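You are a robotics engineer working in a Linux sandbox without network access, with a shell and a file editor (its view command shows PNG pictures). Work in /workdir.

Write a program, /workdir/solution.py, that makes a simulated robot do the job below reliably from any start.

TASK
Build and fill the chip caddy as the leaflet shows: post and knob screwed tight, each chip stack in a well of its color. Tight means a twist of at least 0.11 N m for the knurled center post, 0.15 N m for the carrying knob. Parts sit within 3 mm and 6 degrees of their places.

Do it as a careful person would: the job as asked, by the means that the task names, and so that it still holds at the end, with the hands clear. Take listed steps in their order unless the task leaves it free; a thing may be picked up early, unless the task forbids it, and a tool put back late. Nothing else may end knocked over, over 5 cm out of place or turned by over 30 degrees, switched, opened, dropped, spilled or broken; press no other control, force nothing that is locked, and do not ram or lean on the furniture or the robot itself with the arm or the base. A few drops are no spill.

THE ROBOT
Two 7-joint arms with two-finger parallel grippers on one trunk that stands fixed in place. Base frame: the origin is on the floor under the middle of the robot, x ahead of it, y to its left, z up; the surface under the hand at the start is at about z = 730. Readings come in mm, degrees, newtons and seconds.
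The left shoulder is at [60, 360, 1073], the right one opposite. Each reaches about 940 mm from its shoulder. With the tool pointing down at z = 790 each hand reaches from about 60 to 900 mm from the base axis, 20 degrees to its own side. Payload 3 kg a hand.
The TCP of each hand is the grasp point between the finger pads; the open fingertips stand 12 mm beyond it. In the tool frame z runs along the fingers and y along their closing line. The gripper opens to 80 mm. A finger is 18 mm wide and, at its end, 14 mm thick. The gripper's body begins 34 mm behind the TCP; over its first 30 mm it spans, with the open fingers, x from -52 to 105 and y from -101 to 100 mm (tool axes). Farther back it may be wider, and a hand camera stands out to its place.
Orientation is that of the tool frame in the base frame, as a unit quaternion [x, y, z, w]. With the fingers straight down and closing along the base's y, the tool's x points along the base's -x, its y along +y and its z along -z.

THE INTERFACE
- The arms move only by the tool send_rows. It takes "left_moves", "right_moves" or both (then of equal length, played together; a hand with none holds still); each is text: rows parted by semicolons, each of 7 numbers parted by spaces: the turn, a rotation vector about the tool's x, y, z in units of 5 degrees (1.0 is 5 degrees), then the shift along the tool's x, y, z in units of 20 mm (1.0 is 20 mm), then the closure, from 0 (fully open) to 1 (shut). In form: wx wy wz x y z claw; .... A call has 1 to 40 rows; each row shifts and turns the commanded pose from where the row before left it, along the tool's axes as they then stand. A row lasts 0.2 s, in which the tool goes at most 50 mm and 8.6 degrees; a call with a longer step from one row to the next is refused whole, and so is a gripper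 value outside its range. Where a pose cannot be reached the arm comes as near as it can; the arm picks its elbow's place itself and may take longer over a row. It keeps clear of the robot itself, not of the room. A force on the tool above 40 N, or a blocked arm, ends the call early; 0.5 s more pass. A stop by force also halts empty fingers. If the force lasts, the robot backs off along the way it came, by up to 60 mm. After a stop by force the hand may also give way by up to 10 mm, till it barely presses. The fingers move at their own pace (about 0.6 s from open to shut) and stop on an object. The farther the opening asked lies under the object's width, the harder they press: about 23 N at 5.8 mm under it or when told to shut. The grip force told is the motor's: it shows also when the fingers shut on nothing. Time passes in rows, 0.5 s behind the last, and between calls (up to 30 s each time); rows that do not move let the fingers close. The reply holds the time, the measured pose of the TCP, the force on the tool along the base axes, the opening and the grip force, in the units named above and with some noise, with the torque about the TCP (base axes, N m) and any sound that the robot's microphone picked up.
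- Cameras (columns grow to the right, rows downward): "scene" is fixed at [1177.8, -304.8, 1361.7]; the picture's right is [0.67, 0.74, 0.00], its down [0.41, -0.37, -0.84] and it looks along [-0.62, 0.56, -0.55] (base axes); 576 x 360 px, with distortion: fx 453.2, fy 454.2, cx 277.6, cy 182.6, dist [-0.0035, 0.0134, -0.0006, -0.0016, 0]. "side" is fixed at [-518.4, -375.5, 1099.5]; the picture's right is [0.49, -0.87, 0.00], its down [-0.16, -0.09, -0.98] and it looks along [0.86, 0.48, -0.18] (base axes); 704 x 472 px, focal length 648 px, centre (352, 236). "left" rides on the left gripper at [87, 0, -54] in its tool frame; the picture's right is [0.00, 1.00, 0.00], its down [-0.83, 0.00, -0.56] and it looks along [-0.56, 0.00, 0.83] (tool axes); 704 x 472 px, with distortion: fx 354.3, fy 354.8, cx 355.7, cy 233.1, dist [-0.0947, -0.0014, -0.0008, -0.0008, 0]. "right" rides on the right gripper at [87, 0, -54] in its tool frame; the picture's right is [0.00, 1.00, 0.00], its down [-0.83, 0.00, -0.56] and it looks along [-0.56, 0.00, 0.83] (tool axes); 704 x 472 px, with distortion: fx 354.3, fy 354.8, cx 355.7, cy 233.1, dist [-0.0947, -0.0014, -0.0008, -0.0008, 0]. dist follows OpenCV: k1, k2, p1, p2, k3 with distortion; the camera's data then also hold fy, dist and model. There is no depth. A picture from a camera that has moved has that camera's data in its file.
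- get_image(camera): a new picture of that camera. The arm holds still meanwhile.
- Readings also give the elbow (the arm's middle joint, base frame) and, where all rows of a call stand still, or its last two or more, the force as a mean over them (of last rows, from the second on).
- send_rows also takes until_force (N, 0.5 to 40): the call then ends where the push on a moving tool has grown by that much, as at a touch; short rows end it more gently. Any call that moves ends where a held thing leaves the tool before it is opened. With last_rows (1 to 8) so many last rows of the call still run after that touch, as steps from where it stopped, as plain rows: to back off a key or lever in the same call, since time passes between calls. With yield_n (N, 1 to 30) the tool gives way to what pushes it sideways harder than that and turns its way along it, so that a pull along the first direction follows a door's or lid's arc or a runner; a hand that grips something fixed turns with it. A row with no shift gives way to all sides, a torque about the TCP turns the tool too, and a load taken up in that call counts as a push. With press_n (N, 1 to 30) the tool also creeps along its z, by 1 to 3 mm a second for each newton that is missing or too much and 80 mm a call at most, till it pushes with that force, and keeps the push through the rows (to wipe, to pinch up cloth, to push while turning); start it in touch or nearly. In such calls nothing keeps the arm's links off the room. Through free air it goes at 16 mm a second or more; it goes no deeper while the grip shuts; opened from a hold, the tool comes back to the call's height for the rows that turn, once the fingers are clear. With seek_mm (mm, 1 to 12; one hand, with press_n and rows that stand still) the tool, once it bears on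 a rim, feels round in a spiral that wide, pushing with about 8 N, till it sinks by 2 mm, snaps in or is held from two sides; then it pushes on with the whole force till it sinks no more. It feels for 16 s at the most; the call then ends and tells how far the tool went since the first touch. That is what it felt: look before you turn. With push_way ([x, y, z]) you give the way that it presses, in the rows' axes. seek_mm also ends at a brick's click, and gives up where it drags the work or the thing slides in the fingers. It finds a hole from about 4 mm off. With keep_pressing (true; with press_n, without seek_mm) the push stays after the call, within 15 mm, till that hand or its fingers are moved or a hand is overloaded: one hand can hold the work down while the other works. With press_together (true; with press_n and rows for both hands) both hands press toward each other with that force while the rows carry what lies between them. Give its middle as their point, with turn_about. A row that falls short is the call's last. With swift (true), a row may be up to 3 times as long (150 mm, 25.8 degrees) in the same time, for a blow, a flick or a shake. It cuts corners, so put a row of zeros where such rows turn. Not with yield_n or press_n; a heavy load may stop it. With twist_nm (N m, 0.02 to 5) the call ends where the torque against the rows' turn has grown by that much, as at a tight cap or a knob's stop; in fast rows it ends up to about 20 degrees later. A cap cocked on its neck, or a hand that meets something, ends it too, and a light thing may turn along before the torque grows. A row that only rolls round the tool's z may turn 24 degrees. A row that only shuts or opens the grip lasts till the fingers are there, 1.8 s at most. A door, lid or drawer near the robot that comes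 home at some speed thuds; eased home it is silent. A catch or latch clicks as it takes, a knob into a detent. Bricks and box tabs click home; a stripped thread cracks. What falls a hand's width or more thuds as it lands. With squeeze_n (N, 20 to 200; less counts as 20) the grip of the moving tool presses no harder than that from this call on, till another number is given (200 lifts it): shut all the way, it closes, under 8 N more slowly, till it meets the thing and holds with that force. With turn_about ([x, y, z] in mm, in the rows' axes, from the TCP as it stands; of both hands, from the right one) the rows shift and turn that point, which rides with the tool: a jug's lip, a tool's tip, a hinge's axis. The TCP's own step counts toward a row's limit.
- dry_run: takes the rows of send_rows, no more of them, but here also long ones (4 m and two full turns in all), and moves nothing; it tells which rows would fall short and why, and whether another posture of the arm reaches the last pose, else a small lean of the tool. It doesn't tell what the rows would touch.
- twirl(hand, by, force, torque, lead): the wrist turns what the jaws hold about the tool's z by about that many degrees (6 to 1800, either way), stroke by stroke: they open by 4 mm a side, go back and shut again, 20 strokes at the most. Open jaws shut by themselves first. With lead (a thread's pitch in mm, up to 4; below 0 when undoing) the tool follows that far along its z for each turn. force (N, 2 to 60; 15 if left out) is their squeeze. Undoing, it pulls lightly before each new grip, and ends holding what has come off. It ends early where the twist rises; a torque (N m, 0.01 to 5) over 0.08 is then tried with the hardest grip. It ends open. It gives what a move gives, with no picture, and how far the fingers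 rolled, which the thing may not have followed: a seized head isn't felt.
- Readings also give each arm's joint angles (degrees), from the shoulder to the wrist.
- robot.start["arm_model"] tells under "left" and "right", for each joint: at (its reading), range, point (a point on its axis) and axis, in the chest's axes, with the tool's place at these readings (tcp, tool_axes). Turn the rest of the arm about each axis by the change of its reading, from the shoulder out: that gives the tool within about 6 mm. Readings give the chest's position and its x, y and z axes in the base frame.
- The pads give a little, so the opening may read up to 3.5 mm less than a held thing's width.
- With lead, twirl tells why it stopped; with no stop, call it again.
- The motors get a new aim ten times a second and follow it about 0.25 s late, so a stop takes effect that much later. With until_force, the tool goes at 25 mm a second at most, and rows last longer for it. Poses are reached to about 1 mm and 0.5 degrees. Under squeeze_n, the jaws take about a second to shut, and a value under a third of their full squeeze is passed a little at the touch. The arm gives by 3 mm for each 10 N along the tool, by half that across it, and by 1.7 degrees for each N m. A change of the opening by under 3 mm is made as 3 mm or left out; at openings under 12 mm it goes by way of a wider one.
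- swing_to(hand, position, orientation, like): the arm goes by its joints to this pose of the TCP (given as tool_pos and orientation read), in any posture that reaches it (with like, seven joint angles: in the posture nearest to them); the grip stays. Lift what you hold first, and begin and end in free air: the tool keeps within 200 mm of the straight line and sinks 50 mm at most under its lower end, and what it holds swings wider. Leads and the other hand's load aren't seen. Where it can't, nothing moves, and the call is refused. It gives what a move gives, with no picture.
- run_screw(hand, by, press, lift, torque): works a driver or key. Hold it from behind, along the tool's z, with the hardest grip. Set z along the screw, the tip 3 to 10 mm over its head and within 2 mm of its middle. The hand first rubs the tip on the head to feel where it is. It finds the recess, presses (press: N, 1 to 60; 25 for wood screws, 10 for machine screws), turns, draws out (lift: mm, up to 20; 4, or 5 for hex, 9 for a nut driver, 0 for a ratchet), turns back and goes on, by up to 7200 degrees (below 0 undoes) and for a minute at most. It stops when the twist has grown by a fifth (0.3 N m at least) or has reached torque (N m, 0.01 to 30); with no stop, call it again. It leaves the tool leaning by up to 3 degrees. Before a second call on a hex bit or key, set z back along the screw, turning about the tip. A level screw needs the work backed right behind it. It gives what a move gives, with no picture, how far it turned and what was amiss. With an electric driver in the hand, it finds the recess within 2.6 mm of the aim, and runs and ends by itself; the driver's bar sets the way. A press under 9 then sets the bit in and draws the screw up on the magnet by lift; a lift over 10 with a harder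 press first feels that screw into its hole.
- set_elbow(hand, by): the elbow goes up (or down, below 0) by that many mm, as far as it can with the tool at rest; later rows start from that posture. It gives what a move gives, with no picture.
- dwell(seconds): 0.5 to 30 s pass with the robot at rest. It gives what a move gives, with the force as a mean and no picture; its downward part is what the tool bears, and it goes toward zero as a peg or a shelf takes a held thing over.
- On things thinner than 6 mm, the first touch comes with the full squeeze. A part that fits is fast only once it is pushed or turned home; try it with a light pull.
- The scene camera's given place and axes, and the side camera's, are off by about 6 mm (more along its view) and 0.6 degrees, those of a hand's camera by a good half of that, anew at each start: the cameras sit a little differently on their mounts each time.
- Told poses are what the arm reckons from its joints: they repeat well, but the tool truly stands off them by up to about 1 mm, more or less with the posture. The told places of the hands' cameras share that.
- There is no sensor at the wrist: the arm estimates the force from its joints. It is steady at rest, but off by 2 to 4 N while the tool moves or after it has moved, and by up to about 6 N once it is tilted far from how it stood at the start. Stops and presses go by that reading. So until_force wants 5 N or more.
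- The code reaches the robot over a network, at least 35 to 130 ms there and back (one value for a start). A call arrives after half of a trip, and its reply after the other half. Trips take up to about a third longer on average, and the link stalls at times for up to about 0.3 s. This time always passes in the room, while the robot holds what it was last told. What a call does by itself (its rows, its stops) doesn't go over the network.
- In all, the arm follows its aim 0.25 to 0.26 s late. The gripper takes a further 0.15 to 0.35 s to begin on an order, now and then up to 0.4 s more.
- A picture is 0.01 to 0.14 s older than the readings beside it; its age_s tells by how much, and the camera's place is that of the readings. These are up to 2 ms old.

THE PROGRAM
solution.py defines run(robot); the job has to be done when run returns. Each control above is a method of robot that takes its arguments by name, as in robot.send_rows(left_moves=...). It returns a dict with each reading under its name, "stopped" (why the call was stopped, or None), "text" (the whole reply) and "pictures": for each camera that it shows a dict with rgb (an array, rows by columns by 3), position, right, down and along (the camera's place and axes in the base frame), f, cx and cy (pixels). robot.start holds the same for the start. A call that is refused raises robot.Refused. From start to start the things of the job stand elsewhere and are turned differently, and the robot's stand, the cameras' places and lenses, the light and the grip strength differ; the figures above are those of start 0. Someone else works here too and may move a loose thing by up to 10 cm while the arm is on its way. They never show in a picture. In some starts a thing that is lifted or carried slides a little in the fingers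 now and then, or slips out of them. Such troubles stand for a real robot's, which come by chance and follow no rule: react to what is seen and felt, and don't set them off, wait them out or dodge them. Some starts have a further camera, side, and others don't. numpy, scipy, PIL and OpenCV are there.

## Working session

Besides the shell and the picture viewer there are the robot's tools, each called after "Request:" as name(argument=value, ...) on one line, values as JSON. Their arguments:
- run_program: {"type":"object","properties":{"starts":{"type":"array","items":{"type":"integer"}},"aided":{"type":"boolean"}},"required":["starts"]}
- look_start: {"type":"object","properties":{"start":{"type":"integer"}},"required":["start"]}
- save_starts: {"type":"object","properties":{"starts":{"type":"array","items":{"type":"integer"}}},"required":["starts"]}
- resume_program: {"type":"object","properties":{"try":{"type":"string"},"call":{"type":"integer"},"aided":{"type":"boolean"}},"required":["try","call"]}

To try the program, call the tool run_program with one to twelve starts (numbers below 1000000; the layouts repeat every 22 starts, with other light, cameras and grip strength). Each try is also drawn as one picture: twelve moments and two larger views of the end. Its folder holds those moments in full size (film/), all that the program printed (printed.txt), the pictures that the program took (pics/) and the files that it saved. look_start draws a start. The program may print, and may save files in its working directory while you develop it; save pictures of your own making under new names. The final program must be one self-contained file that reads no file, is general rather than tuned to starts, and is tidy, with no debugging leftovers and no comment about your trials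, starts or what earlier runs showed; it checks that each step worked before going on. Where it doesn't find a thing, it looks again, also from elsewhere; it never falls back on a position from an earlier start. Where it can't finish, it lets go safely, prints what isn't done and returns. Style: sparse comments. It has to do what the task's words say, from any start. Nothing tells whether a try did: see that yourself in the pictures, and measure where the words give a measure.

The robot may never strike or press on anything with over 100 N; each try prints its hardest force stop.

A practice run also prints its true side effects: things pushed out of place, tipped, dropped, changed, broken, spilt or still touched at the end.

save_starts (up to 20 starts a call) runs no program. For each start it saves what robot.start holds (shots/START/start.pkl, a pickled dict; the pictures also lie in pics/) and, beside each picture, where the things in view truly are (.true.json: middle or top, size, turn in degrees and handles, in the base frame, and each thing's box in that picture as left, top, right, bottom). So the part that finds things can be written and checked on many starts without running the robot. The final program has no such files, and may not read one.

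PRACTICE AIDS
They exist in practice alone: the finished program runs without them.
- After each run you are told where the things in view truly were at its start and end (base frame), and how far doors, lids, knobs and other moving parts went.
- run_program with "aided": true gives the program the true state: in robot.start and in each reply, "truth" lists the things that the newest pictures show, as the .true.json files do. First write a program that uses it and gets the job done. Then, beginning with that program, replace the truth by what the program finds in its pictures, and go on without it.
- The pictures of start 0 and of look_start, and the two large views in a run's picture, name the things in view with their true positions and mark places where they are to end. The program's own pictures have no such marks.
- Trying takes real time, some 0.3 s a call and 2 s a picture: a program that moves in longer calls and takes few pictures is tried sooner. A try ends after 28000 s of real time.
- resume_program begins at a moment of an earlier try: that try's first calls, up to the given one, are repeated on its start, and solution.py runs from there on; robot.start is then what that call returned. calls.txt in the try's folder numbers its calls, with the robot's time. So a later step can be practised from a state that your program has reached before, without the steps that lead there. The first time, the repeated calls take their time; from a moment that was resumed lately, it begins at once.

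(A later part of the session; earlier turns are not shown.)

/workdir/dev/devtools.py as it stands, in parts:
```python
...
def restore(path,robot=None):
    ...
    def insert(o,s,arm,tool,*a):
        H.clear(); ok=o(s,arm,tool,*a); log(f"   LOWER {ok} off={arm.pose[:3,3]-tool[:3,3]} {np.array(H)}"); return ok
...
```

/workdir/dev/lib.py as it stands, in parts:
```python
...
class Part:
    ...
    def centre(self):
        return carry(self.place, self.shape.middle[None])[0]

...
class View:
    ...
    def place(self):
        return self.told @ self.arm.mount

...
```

Request:
run_program(starts=[92,51,52,53,56,64])

```text
start 92: the program ran to its end; ended at 1635 s after 943 calls; force stops 0; side effects: cc handle on the floor; picture: runs/036_start92/film.png
truly, at the start (base frame, mm): caddy base middle [583.0, 196.0, 755.0], turned 0.0 degrees; brass pillar middle [545.0, -42.0, 764.0], turned -65.0 degrees; brass pillar middle [691.0, -59.0, 739.0], turned 80.0 degrees; brass pillar middle [863.0, -1.0, 755.0], turned -57.0 degrees; brass pillar middle [581.0, 24.0, 764.0], turned -101.0 degrees; guide plate middle [366.0, 66.0, 751.0], turned 0.0 degrees; white chip stack middle [819.0, 214.0, 780.0], turned 0.0 degrees; red chip stack middle [745.0, 285.0, 780.0], turned 47.0 degrees; green chip stack middle [796.0, 56.0, 780.0], turned -41.0 degrees; blue chip stack middle [746.0, 141.0, 780.0], turned 141.0 degrees; white chip stack middle [746.0, -6.0, 780.0], turned -176.0 degrees; red chip stack middle [917.0, 132.0, 750.0], turned 85.0 degrees; green chip stack middle [746.0, 213.0, 780.0], turned -78.0 degrees; blue chip stack middle [828.0, 304.0, 780.0], turned 128.0 degrees; purple card deck middle [307.0, 258.0, 783.0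], turned 0.0 degrees; purple card deck middle [405.0, 259.0, 783.0], turned 0.0 degrees
truly, at the end (base frame, mm): caddy base middle [581.0, 195.0, 755.0], turned 3.0 degrees; brass pillar middle [541.0, 281.0, 778.0], turned -34.0 degrees; brass pillar middle [667.0, 235.0, 778.0], turned -164.0 degrees; brass pillar middle [622.0, 109.0, 778.0], turned -9.0 degrees; brass pillar middle [495.0, 154.0, 778.0], turned 16.0 degrees; guide plate middle [581.0, 195.0, 808.0], turned -178.0 degrees; white chip stack middle [659.0, 199.0, 792.0], turned 60.0 degrees; red chip stack middle [634.0, 252.0, 792.0], turned -163.0 degrees; green chip stack middle [585.0, 116.0, 792.0], turned -146.0 degrees; blue chip stack middle [638.0, 142.0, 792.0], turned 51.0 degrees; white chip stack middle [504.0, 191.0, 792.0], turned 140.0 degrees; red chip stack middle [528.0, 137.0, 792.0], turned -136.0 degrees; green chip stack middle [578.0, 273.0, 792.0], turned -18.0 degrees; blue chip stack middle [523.0, 247.0, 792.0], turned 143.0 degrees; purple card deck middle [582.0, 165.0, 795.0], turned -177.0 degrees; purple card deck middle [580.0, 224.0, 795.0], turned 3.0 degrees
Setback: the post slipped out of the hand.
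Setback: the post did not stay where it was put.
The post is tight at 0.19 N m.
Setback: the pillar slipped out of the hand.
Setback: the pillar is no longer where it was.
Setback: the knob was not found.
Setback: the knob was not found.
stopped

start 51: the program ran to its end; ended at 1092 s after 642 calls; force stops 0; side effects: none; picture: runs/036_start51/film.png
truly, at the start (base frame, mm): caddy base middle [588.0, 205.0, 755.0], turned 0.0 degrees; brass pillar middle [560.0, -26.0, 764.0], turned -83.0 degrees; brass pillar middle [609.0, -9.0, 764.0], turned -46.0 degrees; brass pillar middle [522.0, -31.0, 764.0], turned -50.0 degrees; brass pillar middle [553.0, 11.0, 764.0], turned 142.0 degrees; guide plate middle [370.0, 77.0, 751.0], turned 0.0 degrees; white chip stack middle [824.0, 221.0, 780.0], turned 0.0 degrees; red chip stack middle [751.0, 293.0, 780.0], turned 47.0 degrees; green chip stack middle [824.0, 77.0, 780.0], turned 94.0 degrees; blue chip stack middle [751.0, 149.0, 780.0], turned 141.0 degrees; white chip stack middle [751.0, 77.0, 780.0], turned -172.0 degrees; red chip stack middle [824.0, 149.0, 780.0], turned -125.0 degrees; green chip stack middle [751.0, 221.0, 780.0], turned -78.0 degrees; blue chip stack middle [854.0, 292.0, 780.0], turned 22.0 degrees; purple card deck middle [361.0, 224.0, 783.0], turned 148.0 degrees; purple card deck middle [287.0, 312.0, 783.0], turned -174.0 degrees
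truly, at the end (base frame, mm): caddy base middle [587.0, 205.0, 755.0], turned 0.0 degrees; brass pillar middle [551.0, 293.0, 778.0], turned 20.0 degrees; brass pillar middle [623.0, 117.0, 778.0], turned -31.0 degrees; brass pillar middle [675.0, 241.0, 778.0], turned -36.0 degrees; brass pillar middle [499.0, 169.0, 778.0], turned 67.0 degrees; guide plate middle [587.0, 205.0, 808.0], turned 0.0 degrees; white chip stack middle [508.0, 205.0, 792.0], turned -16.0 degrees; red chip stack middle [642.0, 259.0, 792.0], turned 122.0 degrees; green chip stack middle [586.0, 126.0, 792.0], turned -161.0 degrees; blue chip stack middle [531.0, 260.0, 792.0], turned 51.0 degrees; white chip stack middle [665.0, 204.0, 792.0], turned -157.0 degrees; red chip stack middle [531.0, 150.0, 792.0], turned 100.0 degrees; green chip stack middle [586.0, 283.0, 792.0], turned 162.0 degrees; blue chip stack middle [643.0, 149.0, 792.0], turned 127.0 degrees; purple card deck middle [586.0, 175.0, 795.0], turned 179.0 degrees; purple card deck middle [586.0, 234.0, 795.0], turned 180.0 degrees
The post is tight at 0.25 N m.
The knob is tight at 0.34 N m.

start 52: the program ran to its end; ended at 1162 s after 617 calls; force stops 0; side effects: none; picture: runs/036_start52/film.png
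truly, at the start (base frame, mm): caddy base middle [594.0, 256.0, 755.0], turned 0.0 degrees; brass pillar middle [652.0, 28.0, 764.0], turned 15.0 degrees; brass pillar middle [560.0, 61.0, 764.0], turned 0.0 degrees; brass pillar middle [520.0, -10.0, 737.0], turned -1.0 degrees; brass pillar middle [676.0, 82.0, 764.0], turned -70.0 degrees; guide plate middle [376.0, 129.0, 751.0], turned 0.0 degrees; white chip stack middle [816.0, 277.0, 780.0], turned 10.0 degrees; red chip stack middle [758.0, 343.0, 780.0], turned 47.0 degrees; green chip stack middle [830.0, 116.0, 780.0], turned -143.0 degrees; blue chip stack middle [757.0, 199.0, 780.0], turned 141.0 degrees; white chip stack middle [757.0, 127.0, 780.0], turned -172.0 degrees; red chip stack middle [843.0, 184.0, 780.0], turned -141.0 degrees; green chip stack middle [757.0, 271.0, 780.0], turned -78.0 degrees; blue chip stack middle [831.0, 342.0, 780.0], turned -31.0 degrees; purple card deck middle [286.0, 347.0, 783.0], turned 28.0 degrees; purple card deck middle [417.0, 321.0, 783.0], turned 0.0 degrees
truly, at the end (base frame, mm): caddy base middle [595.0, 255.0, 755.0], turned 0.0 degrees; brass pillar middle [683.0, 291.0, 778.0], turned 15.0 degrees; brass pillar middle [631.0, 167.0, 778.0], turned -60.0 degrees; brass pillar middle [507.0, 219.0, 778.0], turned -15.0 degrees; brass pillar middle [559.0, 343.0, 778.0], turned -161.0 degrees; guide plate middle [595.0, 255.0, 808.0], turned 0.0 degrees; white chip stack middle [673.0, 255.0, 792.0], turned 39.0 degrees; red chip stack middle [650.0, 311.0, 792.0], turned -179.0 degrees; green chip stack middle [596.0, 333.0, 792.0], turned -158.0 degrees; blue chip stack middle [540.0, 310.0, 792.0], turned 126.0 degrees; white chip stack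 middle [518.0, 256.0, 792.0], turned 142.0 degrees; red chip stack middle [540.0, 201.0, 792.0], turned -96.0 degrees; green chip stack middle [596.0, 177.0, 792.0], turned -168.0 degrees; blue chip stack middle [650.0, 199.0, 792.0], turned -1.0 degrees; purple card deck middle [594.0, 225.0, 795.0], turned 0.0 degrees; purple card deck middle [594.0, 285.0, 795.0], turned 180.0 degrees
The post is tight at 0.24 N m.
The knob is tight at 0.26 N m.

start 53: the program ran to its end; ended at 1539 s after 906 calls; force stops 0; side effects: none; picture: runs/036_start53/film.png
truly, at the start (base frame, mm): caddy base middle [588.0, 255.0, 755.0], turned 0.0 degrees; brass pillar middle [615.0, -11.0, 737.0], turned 179.0 degrees; brass pillar middle [564.0, 90.0, 764.0], turned 93.0 degrees; brass pillar middle [721.0, 21.0, 764.0], turned -150.0 degrees; brass pillar middle [677.0, 85.0, 764.0], turned -19.0 degrees; guide plate middle [370.0, 127.0, 751.0], turned 0.0 degrees; white chip stack middle [824.0, 271.0, 780.0], turned 0.0 degrees; red chip stack middle [751.0, 343.0, 780.0], turned 47.0 degrees; green chip stack middle [824.0, 127.0, 780.0], turned 94.0 degrees; blue chip stack middle [751.0, 199.0, 780.0], turned 141.0 degrees; white chip stack middle [751.0, 127.0, 780.0], turned -172.0 degrees; red chip stack middle [824.0, 199.0, 780.0], turned -125.0 degrees; green chip stack middle [751.0, 271.0, 780.0], turned -78.0 degrees; blue chip stack middle [918.0, 365.0, 749.0], turned -92.0 degrees; purple card deck middle [313.0, 320.0, 783.0], turned 0.0 degrees; purple card deck middle [411.0, 320.0, 783.0], turned 0.0 degrees
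truly, at the end (base frame, mm): caddy base middle [593.0, 252.0, 755.0], turned 2.0 degrees; brass pillar middle [631.0, 165.0, 778.0], turned -180.0 degrees; brass pillar middle [679.0, 291.0, 778.0], turned 63.0 degrees; brass pillar middle [506.0, 213.0, 778.0], turned -105.0 degrees; brass pillar middle [554.0, 339.0, 778.0], turned 88.0 degrees; guide plate middle [593.0, 252.0, 808.0], turned 2.0 degrees; white chip stack middle [670.0, 254.0, 792.0], turned -150.0 degrees; red chip stack middle [647.0, 308.0, 792.0], turned 31.0 degrees; green chip stack middle [594.0, 173.0, 792.0], turned -132.0 degrees; blue chip stack middle [536.0, 306.0, 792.0], turned -60.0 degrees; white chip stack middle [515.0, 249.0, 792.0], turned -51.0 degrees; red chip stack middle [538.0, 195.0, 792.0], turned 131.0 degrees; green chip stack middle [590.0, 329.0, 792.0], turned -153.0 degrees; blue chip stack middle [650.0, 198.0, 792.0], turned -120.0 degrees; purple card deck middle [592.0, 222.0, 795.0], turned -179.0 degrees; purple card deck middle [591.0, 281.0, 795.0], turned -178.0 degrees
The post is tight at 0.27 N m.
Setback: the plate did not stay where it was put.
Setback: the deck slipped out of the hand.
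Setback: the blue stack slipped out of the hand.
The knob is tight at 0.30 N m.

start 56: the program ran to its end; ended at 1177 s after 662 calls; force stops 0; side effects: none; picture: runs/036_start56/film.png
truly, at the start (base frame, mm): caddy base middle [588.0, 205.0, 755.0], turned 0.0 degrees; brass pillar middle [773.0, -61.0, 737.0], turned -4.0 degrees; brass pillar middle [505.0, -61.0, 737.0], turned -10.0 degrees; brass pillar middle [634.0, 26.0, 764.0], turned -71.0 degrees; brass pillar middle [622.0, -67.0, 737.0], turned -169.0 degrees; guide plate middle [370.0, 77.0, 751.0], turned 0.0 degrees; white chip stack middle [824.0, 221.0, 780.0], turned 0.0 degrees; red chip stack middle [832.0, -27.0, 780.0], turned 118.0 degrees; green chip stack middle [824.0, 77.0, 780.0], turned 94.0 degrees; blue chip stack middle [751.0, 149.0, 780.0], turned 141.0 degrees; white chip stack middle [751.0, 77.0, 780.0], turned -172.0 degrees; red chip stack middle [824.0, 149.0, 780.0], turned -125.0 degrees; green chip stack middle [751.0, 221.0, 780.0], turned -78.0 degrees; blue chip stack middle [824.0, 293.0, 780.0], turned -31.0 degrees; purple card deck middle [317.0, 317.0, 783.0], turned 2.0 degrees; purple card deck middle [411.0, 270.0, 783.0], turned 0.0 degrees
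truly, at the end (base frame, mm): caddy base middle [588.0, 206.0, 755.0], turned 0.0 degrees; brass pillar middle [500.0, 170.0, 778.0], turned -143.0 degrees; brass pillar middle [676.0, 243.0, 778.0], turned -105.0 degrees; brass pillar middle [552.0, 295.0, 778.0], turned 4.0 degrees; brass pillar middle [625.0, 119.0, 778.0], turned 9.0 degrees; guide plate middle [588.0, 207.0, 808.0], turned 0.0 degrees; white chip stack middle [510.0, 208.0, 792.0], turned -90.0 degrees; red chip stack middle [644.0, 262.0, 792.0], turned 44.0 degrees; green chip stack middle [588.0, 129.0, 792.0], turned -146.0 degrees; blue chip stack middle [533.0, 262.0, 792.0], turned 51.0 degrees; white chip stack middle [667.0, 206.0, 792.0], turned 53.0 degrees; red chip stack middle [532.0, 152.0, 792.0], turned -50.0 degrees; green chip stack middle [589.0, 285.0, 792.0], turned 13.0 degrees; blue chip stack middle [644.0, 151.0, 792.0], turned 0.0 degrees; purple card deck middle [587.0, 177.0, 795.0], turned 0.0 degrees; purple card deck middle [588.0, 237.0, 795.0], turned 0.0 degrees
The post is tight at 0.27 N m.
The knob is tight at 0.22 N m.

start 64: the program ran to its end; ended at 1158 s after 659 calls; force stops 0; side effects: none; picture: runs/036_start64/film.png
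truly, at the start (base frame, mm): caddy base middle [588.0, 305.0, 755.0], turned 0.0 degrees; brass pillar middle [653.0, 79.0, 764.0], turned -18.0 degrees; brass pillar middle [619.0, 82.0, 764.0], turned -11.0 degrees; brass pillar middle [679.0, 132.0, 764.0], turned -42.0 degrees; brass pillar middle [507.0, 56.0, 755.0], turned -108.0 degrees; guide plate middle [370.0, 177.0, 751.0], turned 0.0 degrees; white chip stack middle [747.0, 0.0, 749.0], turned -179.0 degrees; red chip stack middle [751.0, 393.0, 780.0], turned 47.0 degrees; green chip stack middle [824.0, 177.0, 780.0], turned 94.0 degrees; blue chip stack middle [751.0, 249.0, 780.0], turned 141.0 degrees; white chip stack middle [751.0, 177.0, 780.0], turned -172.0 degrees; red chip stack middle [824.0, 249.0, 780.0], turned -125.0 degrees; green chip stack middle [818.0, 326.0, 780.0], turned -109.0 degrees; blue chip stack middle [847.0, 403.0, 780.0], turned -29.0 degrees; purple card deck middle [313.0, 370.0, 783.0], turned 0.0 degrees; purple card deck middle [411.0, 370.0, 783.0], turned 0.0 degrees
truly, at the end (base frame, mm): caddy base middle [590.0, 305.0, 755.0], turned 7.0 degrees; brass pillar middle [674.0, 351.0, 778.0], turned 26.0 degrees; brass pillar middle [637.0, 222.0, 778.0], turned 155.0 degrees; brass pillar middle [545.0, 388.0, 778.0], turned 18.0 degrees; brass pillar middle [507.0, 259.0, 778.0], turned -154.0 degrees; guide plate middle [590.0, 305.0, 808.0], turned 6.0 degrees; white chip stack middle [513.0, 296.0, 792.0], turned -30.0 degrees; red chip stack middle [639.0, 367.0, 792.0], turned 2.0 degrees; green chip stack middle [582.0, 382.0, 792.0], turned 64.0 degrees; blue chip stack middle [651.0, 257.0, 792.0], turned 141.0 degrees; white chip stack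 middle [669.0, 314.0, 792.0], turned 128.0 degrees; red chip stack middle [542.0, 245.0, 792.0], turned -139.0 degrees; green chip stack middle [600.0, 228.0, 792.0], turned -124.0 degrees; blue chip stack middle [529.0, 354.0, 792.0], turned 1.0 degrees; purple card deck middle [594.0, 276.0, 795.0], turned 7.0 degrees; purple card deck middle [587.0, 334.0, 795.0], turned 6.0 degrees
The post is tight at 0.17 N m.
The knob is tight at 0.23 N m.
```

```bash
cd /workdir; grep -E "^(TAKE|TROUBLE|SURVEY|   LOWER)|knob" runs/036_start92/log.txt | cut -c1-190; python3 - <<'E'
import sys; sys.path.insert(0,'dev')
import devtools as D,glob,re,numpy as np
for f in sorted(glob.glob('runs/036_start92/ck*.pkl'),key=lambda f:int(re.findall(r'ck(\d+)',f)[0])):
    j=D.restore(f); print(f[-10:],[(p.centre.round(1),round(p.tilt),p.place[:3,2].round(2)) for p in j.parts if p.name=='knob'])
E
```

```text
SURVEY 50 missing [] seated 1
TAKE post [670.3 -98.  742.1] tilt90 left cost10.0 lean76 h58 tilts 14/76 -> seat [581.4 196.  793.9]
TROUBLE the post slipped out of the hand [('advance', 1901), ('put', 1819), ('insert', 1838), ('touch_down', 682), ('go', 659), ('move', 654), ('send', 640), ('call', 633)]
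SURVEY 114 missing [] seated 1
TAKE post [606.2 158.5 769.5] tilt98 left cost4.4 lean-82 h25 tilts 16/8 -> spot [524.   48.  751.1]
TROUBLE the post did not stay where it was put [('advance', 1901), ('put', 1823), ('confirm', 1857)]
SURVEY 196 missing [] seated 1
TAKE post [535.   59.5 751.1] tilt90 left cost12.3 lean64 h58 tilts 27/64 -> seat [581.3 195.8 793.9]
   LOWER True off=[-0.1 -0.4  7.8] [15.1 12.8 13.1 12.9 13.   5.7]
TAKE pillar [543.6 -41.  764.8] tilt0 left cost1.4 lean0 h25 tilts 0/0 -> seat [540.9 281.7 778. ]
   LOWER True off=[0.2 1.3 0.5] [7.  8.  7.9 0.6]
TAKE pillar [580.3  24.1 764.9] tilt0 left cost2.2 lean0 h37 tilts 0/0 -> seat [667.3 236.3 778.3]
TROUBLE the pillar slipped out of the hand [('advance', 1900), ('take', 1790), ('rise', 675), ('go', 659), ('move', 654), ('send', 640), ('call', 633)]
   there knob False q0.05 col0.00 c=[830.5 -62.1 751.4] tilt69.8 moved=[0. 0. 0.] 0.0deg err=
SURVEY 378 missing ['knob'] seated 3
TAKE pillar [572.6   1.6 755. ] tilt91 left cost6.6 lean70 h37 tilts 19/70 -> seat [494.8 155.3 778.8]
   LOWER True off=[0.7 0.9 1.5] [1.6]
TAKE white stack [745.2  -5.5 780.8] tilt0 left cost2.2 lean0 h70 tilts 0/0 -> spot [284.  -84.  771.9]
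TAKE pillar [861.4  -0.8 755.9] tilt0 right cost13.0 lean58 h34 tilts 58/58 -> seat [621.9 109.3 778.3]
   LOWER True off=[ 0.   0.1 18.3] [18.2 26.  -1.7]
TAKE pillar [689.9 -59.2 739.6] tilt99 right cost17.7 lean64 h34 tilts 23/64 -> spot [548.  -24.  764.9]
TROUBLE the pillar is no longer where it was [('advance', 1900), ('take', 1781), ('reach_for', 1762)]
SURVEY 509 missing ['knob'] seated 5
TAKE green stack [795.9  55.7 780.9] tilt0 left cost3.5 lean-15 h76 tilts 15/15 -> spot [524.   48.  780.9]
TAKE pillar [685.9 -62.9 737.1] tilt90 right cost21.4 lean58 h37 tilts 32/58 -> spot [440.  -84.  755.9]
TAKE pillar [439.3 -84.9 755.9] tilt0 left cost2.0 lean0 h34 tilts 0/0 -> seat [667.1 235.9 778.9]
   LOWER True off=[-0.2 -0.2 -0.1] [-0.1]
TAKE plate [365.3  66.2 751.3] tilt0 left cost3.7 lean0 h16 tilts 0/0 -> seat [581.3 195.5 807.4]
   LOWER True off=[0.7 0.6 0.2] [0.3]
TAKE deck [306.7 258.4 783.9] tilt0 right cost5.0 lean0 h68 tilts 0/0 -> seat [581.7 164.9 795.2]
   LOWER True off=[ 0.4  1.5 -1.3] [-1.1]
TAKE deck [404.7 259.5 783.9] tilt0 right cost5.6 lean-0 h80 tilts 15/15 -> seat [580.3 223.5 797.2]
   LOWER True off=[ 1.   0.4 -0.8] [-0.7]
TAKE white stack [283.8 -88.1 773.6] tilt6 left cost1.6 lean15 h76 tilts 9/15 -> seat [503.4 190.9 793.9]
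   LOWER True off=[1.9 1.  0. ] [0.3]
TAKE red stack [744.3 285.2 780.9] tilt0 left cost2.2 lean15 h64 tilts 15/15 -> seat [631.8 252.2 792.6]
   LOWER True off=[1.  0.3 1. ] [10.5  1. ]
TAKE white stack [818.5 213.8 780.9] tilt0 left cost2.3 lean0 h70 tilts 0/0 -> seat [657.6 198.6 792. ]
   LOWER True off=[ 1.7 -0.1  0.9] [10.7 10.2 10.6 10.9 10.8 10.9 10.7  0.9]
TAKE red stack [916.2 132.7 749.8] tilt90 left cost9.5 lean-58 h70 tilts 32/58 -> spot [356.   12.  780.9]
TAKE red stack [355.   10.8 780.8] tilt0 left cost2.3 lean0 h76 tilts 0/0 -> seat [526.9 137.2 792. ]
   LOWER True off=[0.5 1.1 0.6] [51.  10.   0.6]
TAKE green stack [523.6  47.4 780.9] tilt0 left cost1.0 lean0 h70 tilts 0/0 -> seat [582.7 117.7 792. ]
   LOWER True off=[0.6 0.7 0.1] [10.   9.6  0.1]
TAKE blue stack [827.8 304.  780.9] tilt0 left cost2.7 lean0 h64 tilts 0/0 -> seat [521.1 247.5 792.2]
   LOWER True off=[0.4 1.2 0. ] [ 9.9  9.8  9.7  9.9  9.8 10.3 10.1  9.7  0. ]
TAKE blue stack [745.9 141.4 780.9] tilt0 left cost3.2 lean0 h76 tilts 0/0 -> seat [637.  143.8 792.2]
   LOWER True off=[0.9 2.2 0.5] [50.8 51.   9.7 10.  10.  10.2 10.2 10.1  0.5]
TAKE green stack [744.9 213.3 780.9] tilt0 left cost4.2 lean0 h76 tilts 0/0 -> seat [576.  272.7 792. ]
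   LOWER True off=[1.  1.6 0.7] [51.1 10.  10.1 10.  10.2 10.3 10.2 10.2  0.7]
TROUBLE the knob was not found [('advance', 1898)]
   seated knob False q0.15 col0.04 c=[578.5 192.7 855.3] tilt6.8 moved=[-0.1 -1.5  3.7] 6.8deg err=
SURVEY 943 missing ['knob'] seated 17
TROUBLE the knob was not found [('advance', 1898)]
2/ck50.pkl [(array([830.4, -62.1, 751.4]), 70, array([0.2, 0.9, 0.3]))]
/ck114.pkl [(array([830.5, -61.9, 751.5]), 70, array([0.2, 0.9, 0.3]))]
/ck196.pkl [(array([830.5, -62.1, 751.4]), 70, array([0.2, 0.9, 0.3]))]
/ck230.pkl [(array([830.5, -62.1, 751.4]), 70, array([0.2, 0.9, 0.3]))]
/ck293.pkl [(array([830.5, -62.1, 751.4]), 70, array([0.2, 0.9, 0.3]))]
/ck318.pkl [(array([830.5, -62.1, 751.4]), 70, array([0.2, 0.9, 0.3]))]
/ck378.pkl []
/ck398.pkl []
/ck418.pkl []
/ck446.pkl []
/ck509.pkl []
/ck528.pkl []
/ck547.pkl []
/ck568.pkl []
/ck590.pkl []
/ck609.pkl []
/ck627.pkl []
/ck652.pkl []
/ck673.pkl []
/ck710.pkl []
/ck730.pkl []
/ck754.pkl []
/ck779.pkl []
/ck815.pkl []
/ck853.pkl []
/ck893.pkl []
/ck943.pkl []
```

View /workdir/runs/036_start92/film.png

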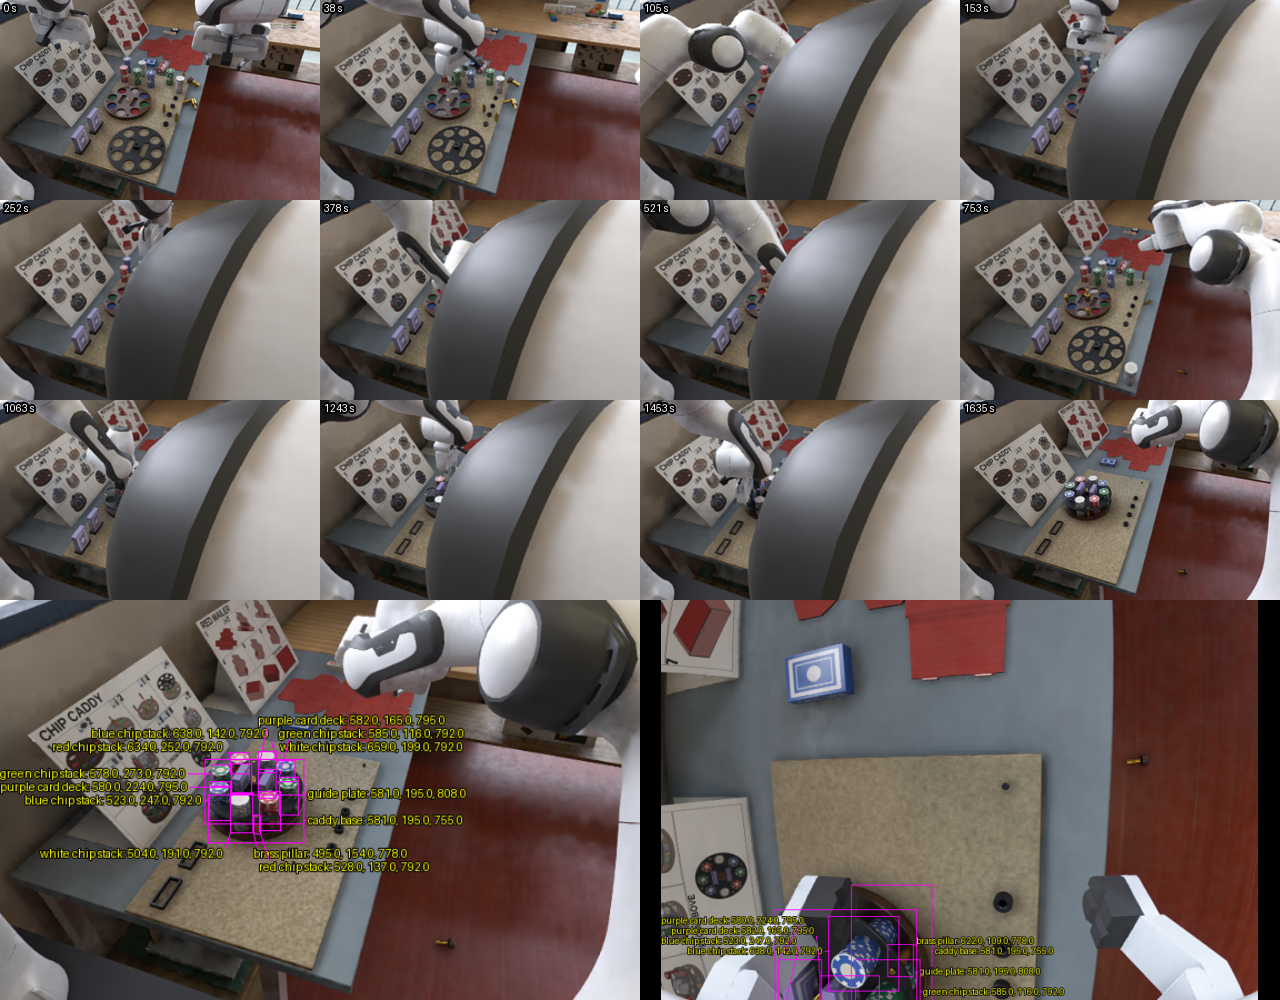

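```bash
cd /workdir; ls; ls runs | tail -20; wc -l src/*.py
```

```text
dev
pics
runs
shots
solution.py
src
start0
v
032_start59
032_start61
032_start63
033_start59
034_start55
034_start62
034_start65
034_start81
035_start49
035_start50
035_start60
035_start69
035_start70
035_start84
036_start51
036_start52
036_start53
036_start56
036_start64
036_start92
  109 src/00_head.py
  180 src/10_shapes.py
  101 src/20_view.py
  101 src/25_fit.py
   66 src/30_linkage.py
  174 src/40_arm.py
  248 src/50_find.py
  106 src/55_relief.py
   55 src/60_plan.py
   57 src/62_route.py
  267 src/65_moves.py
  465 src/70_job.py
 1929 total
```

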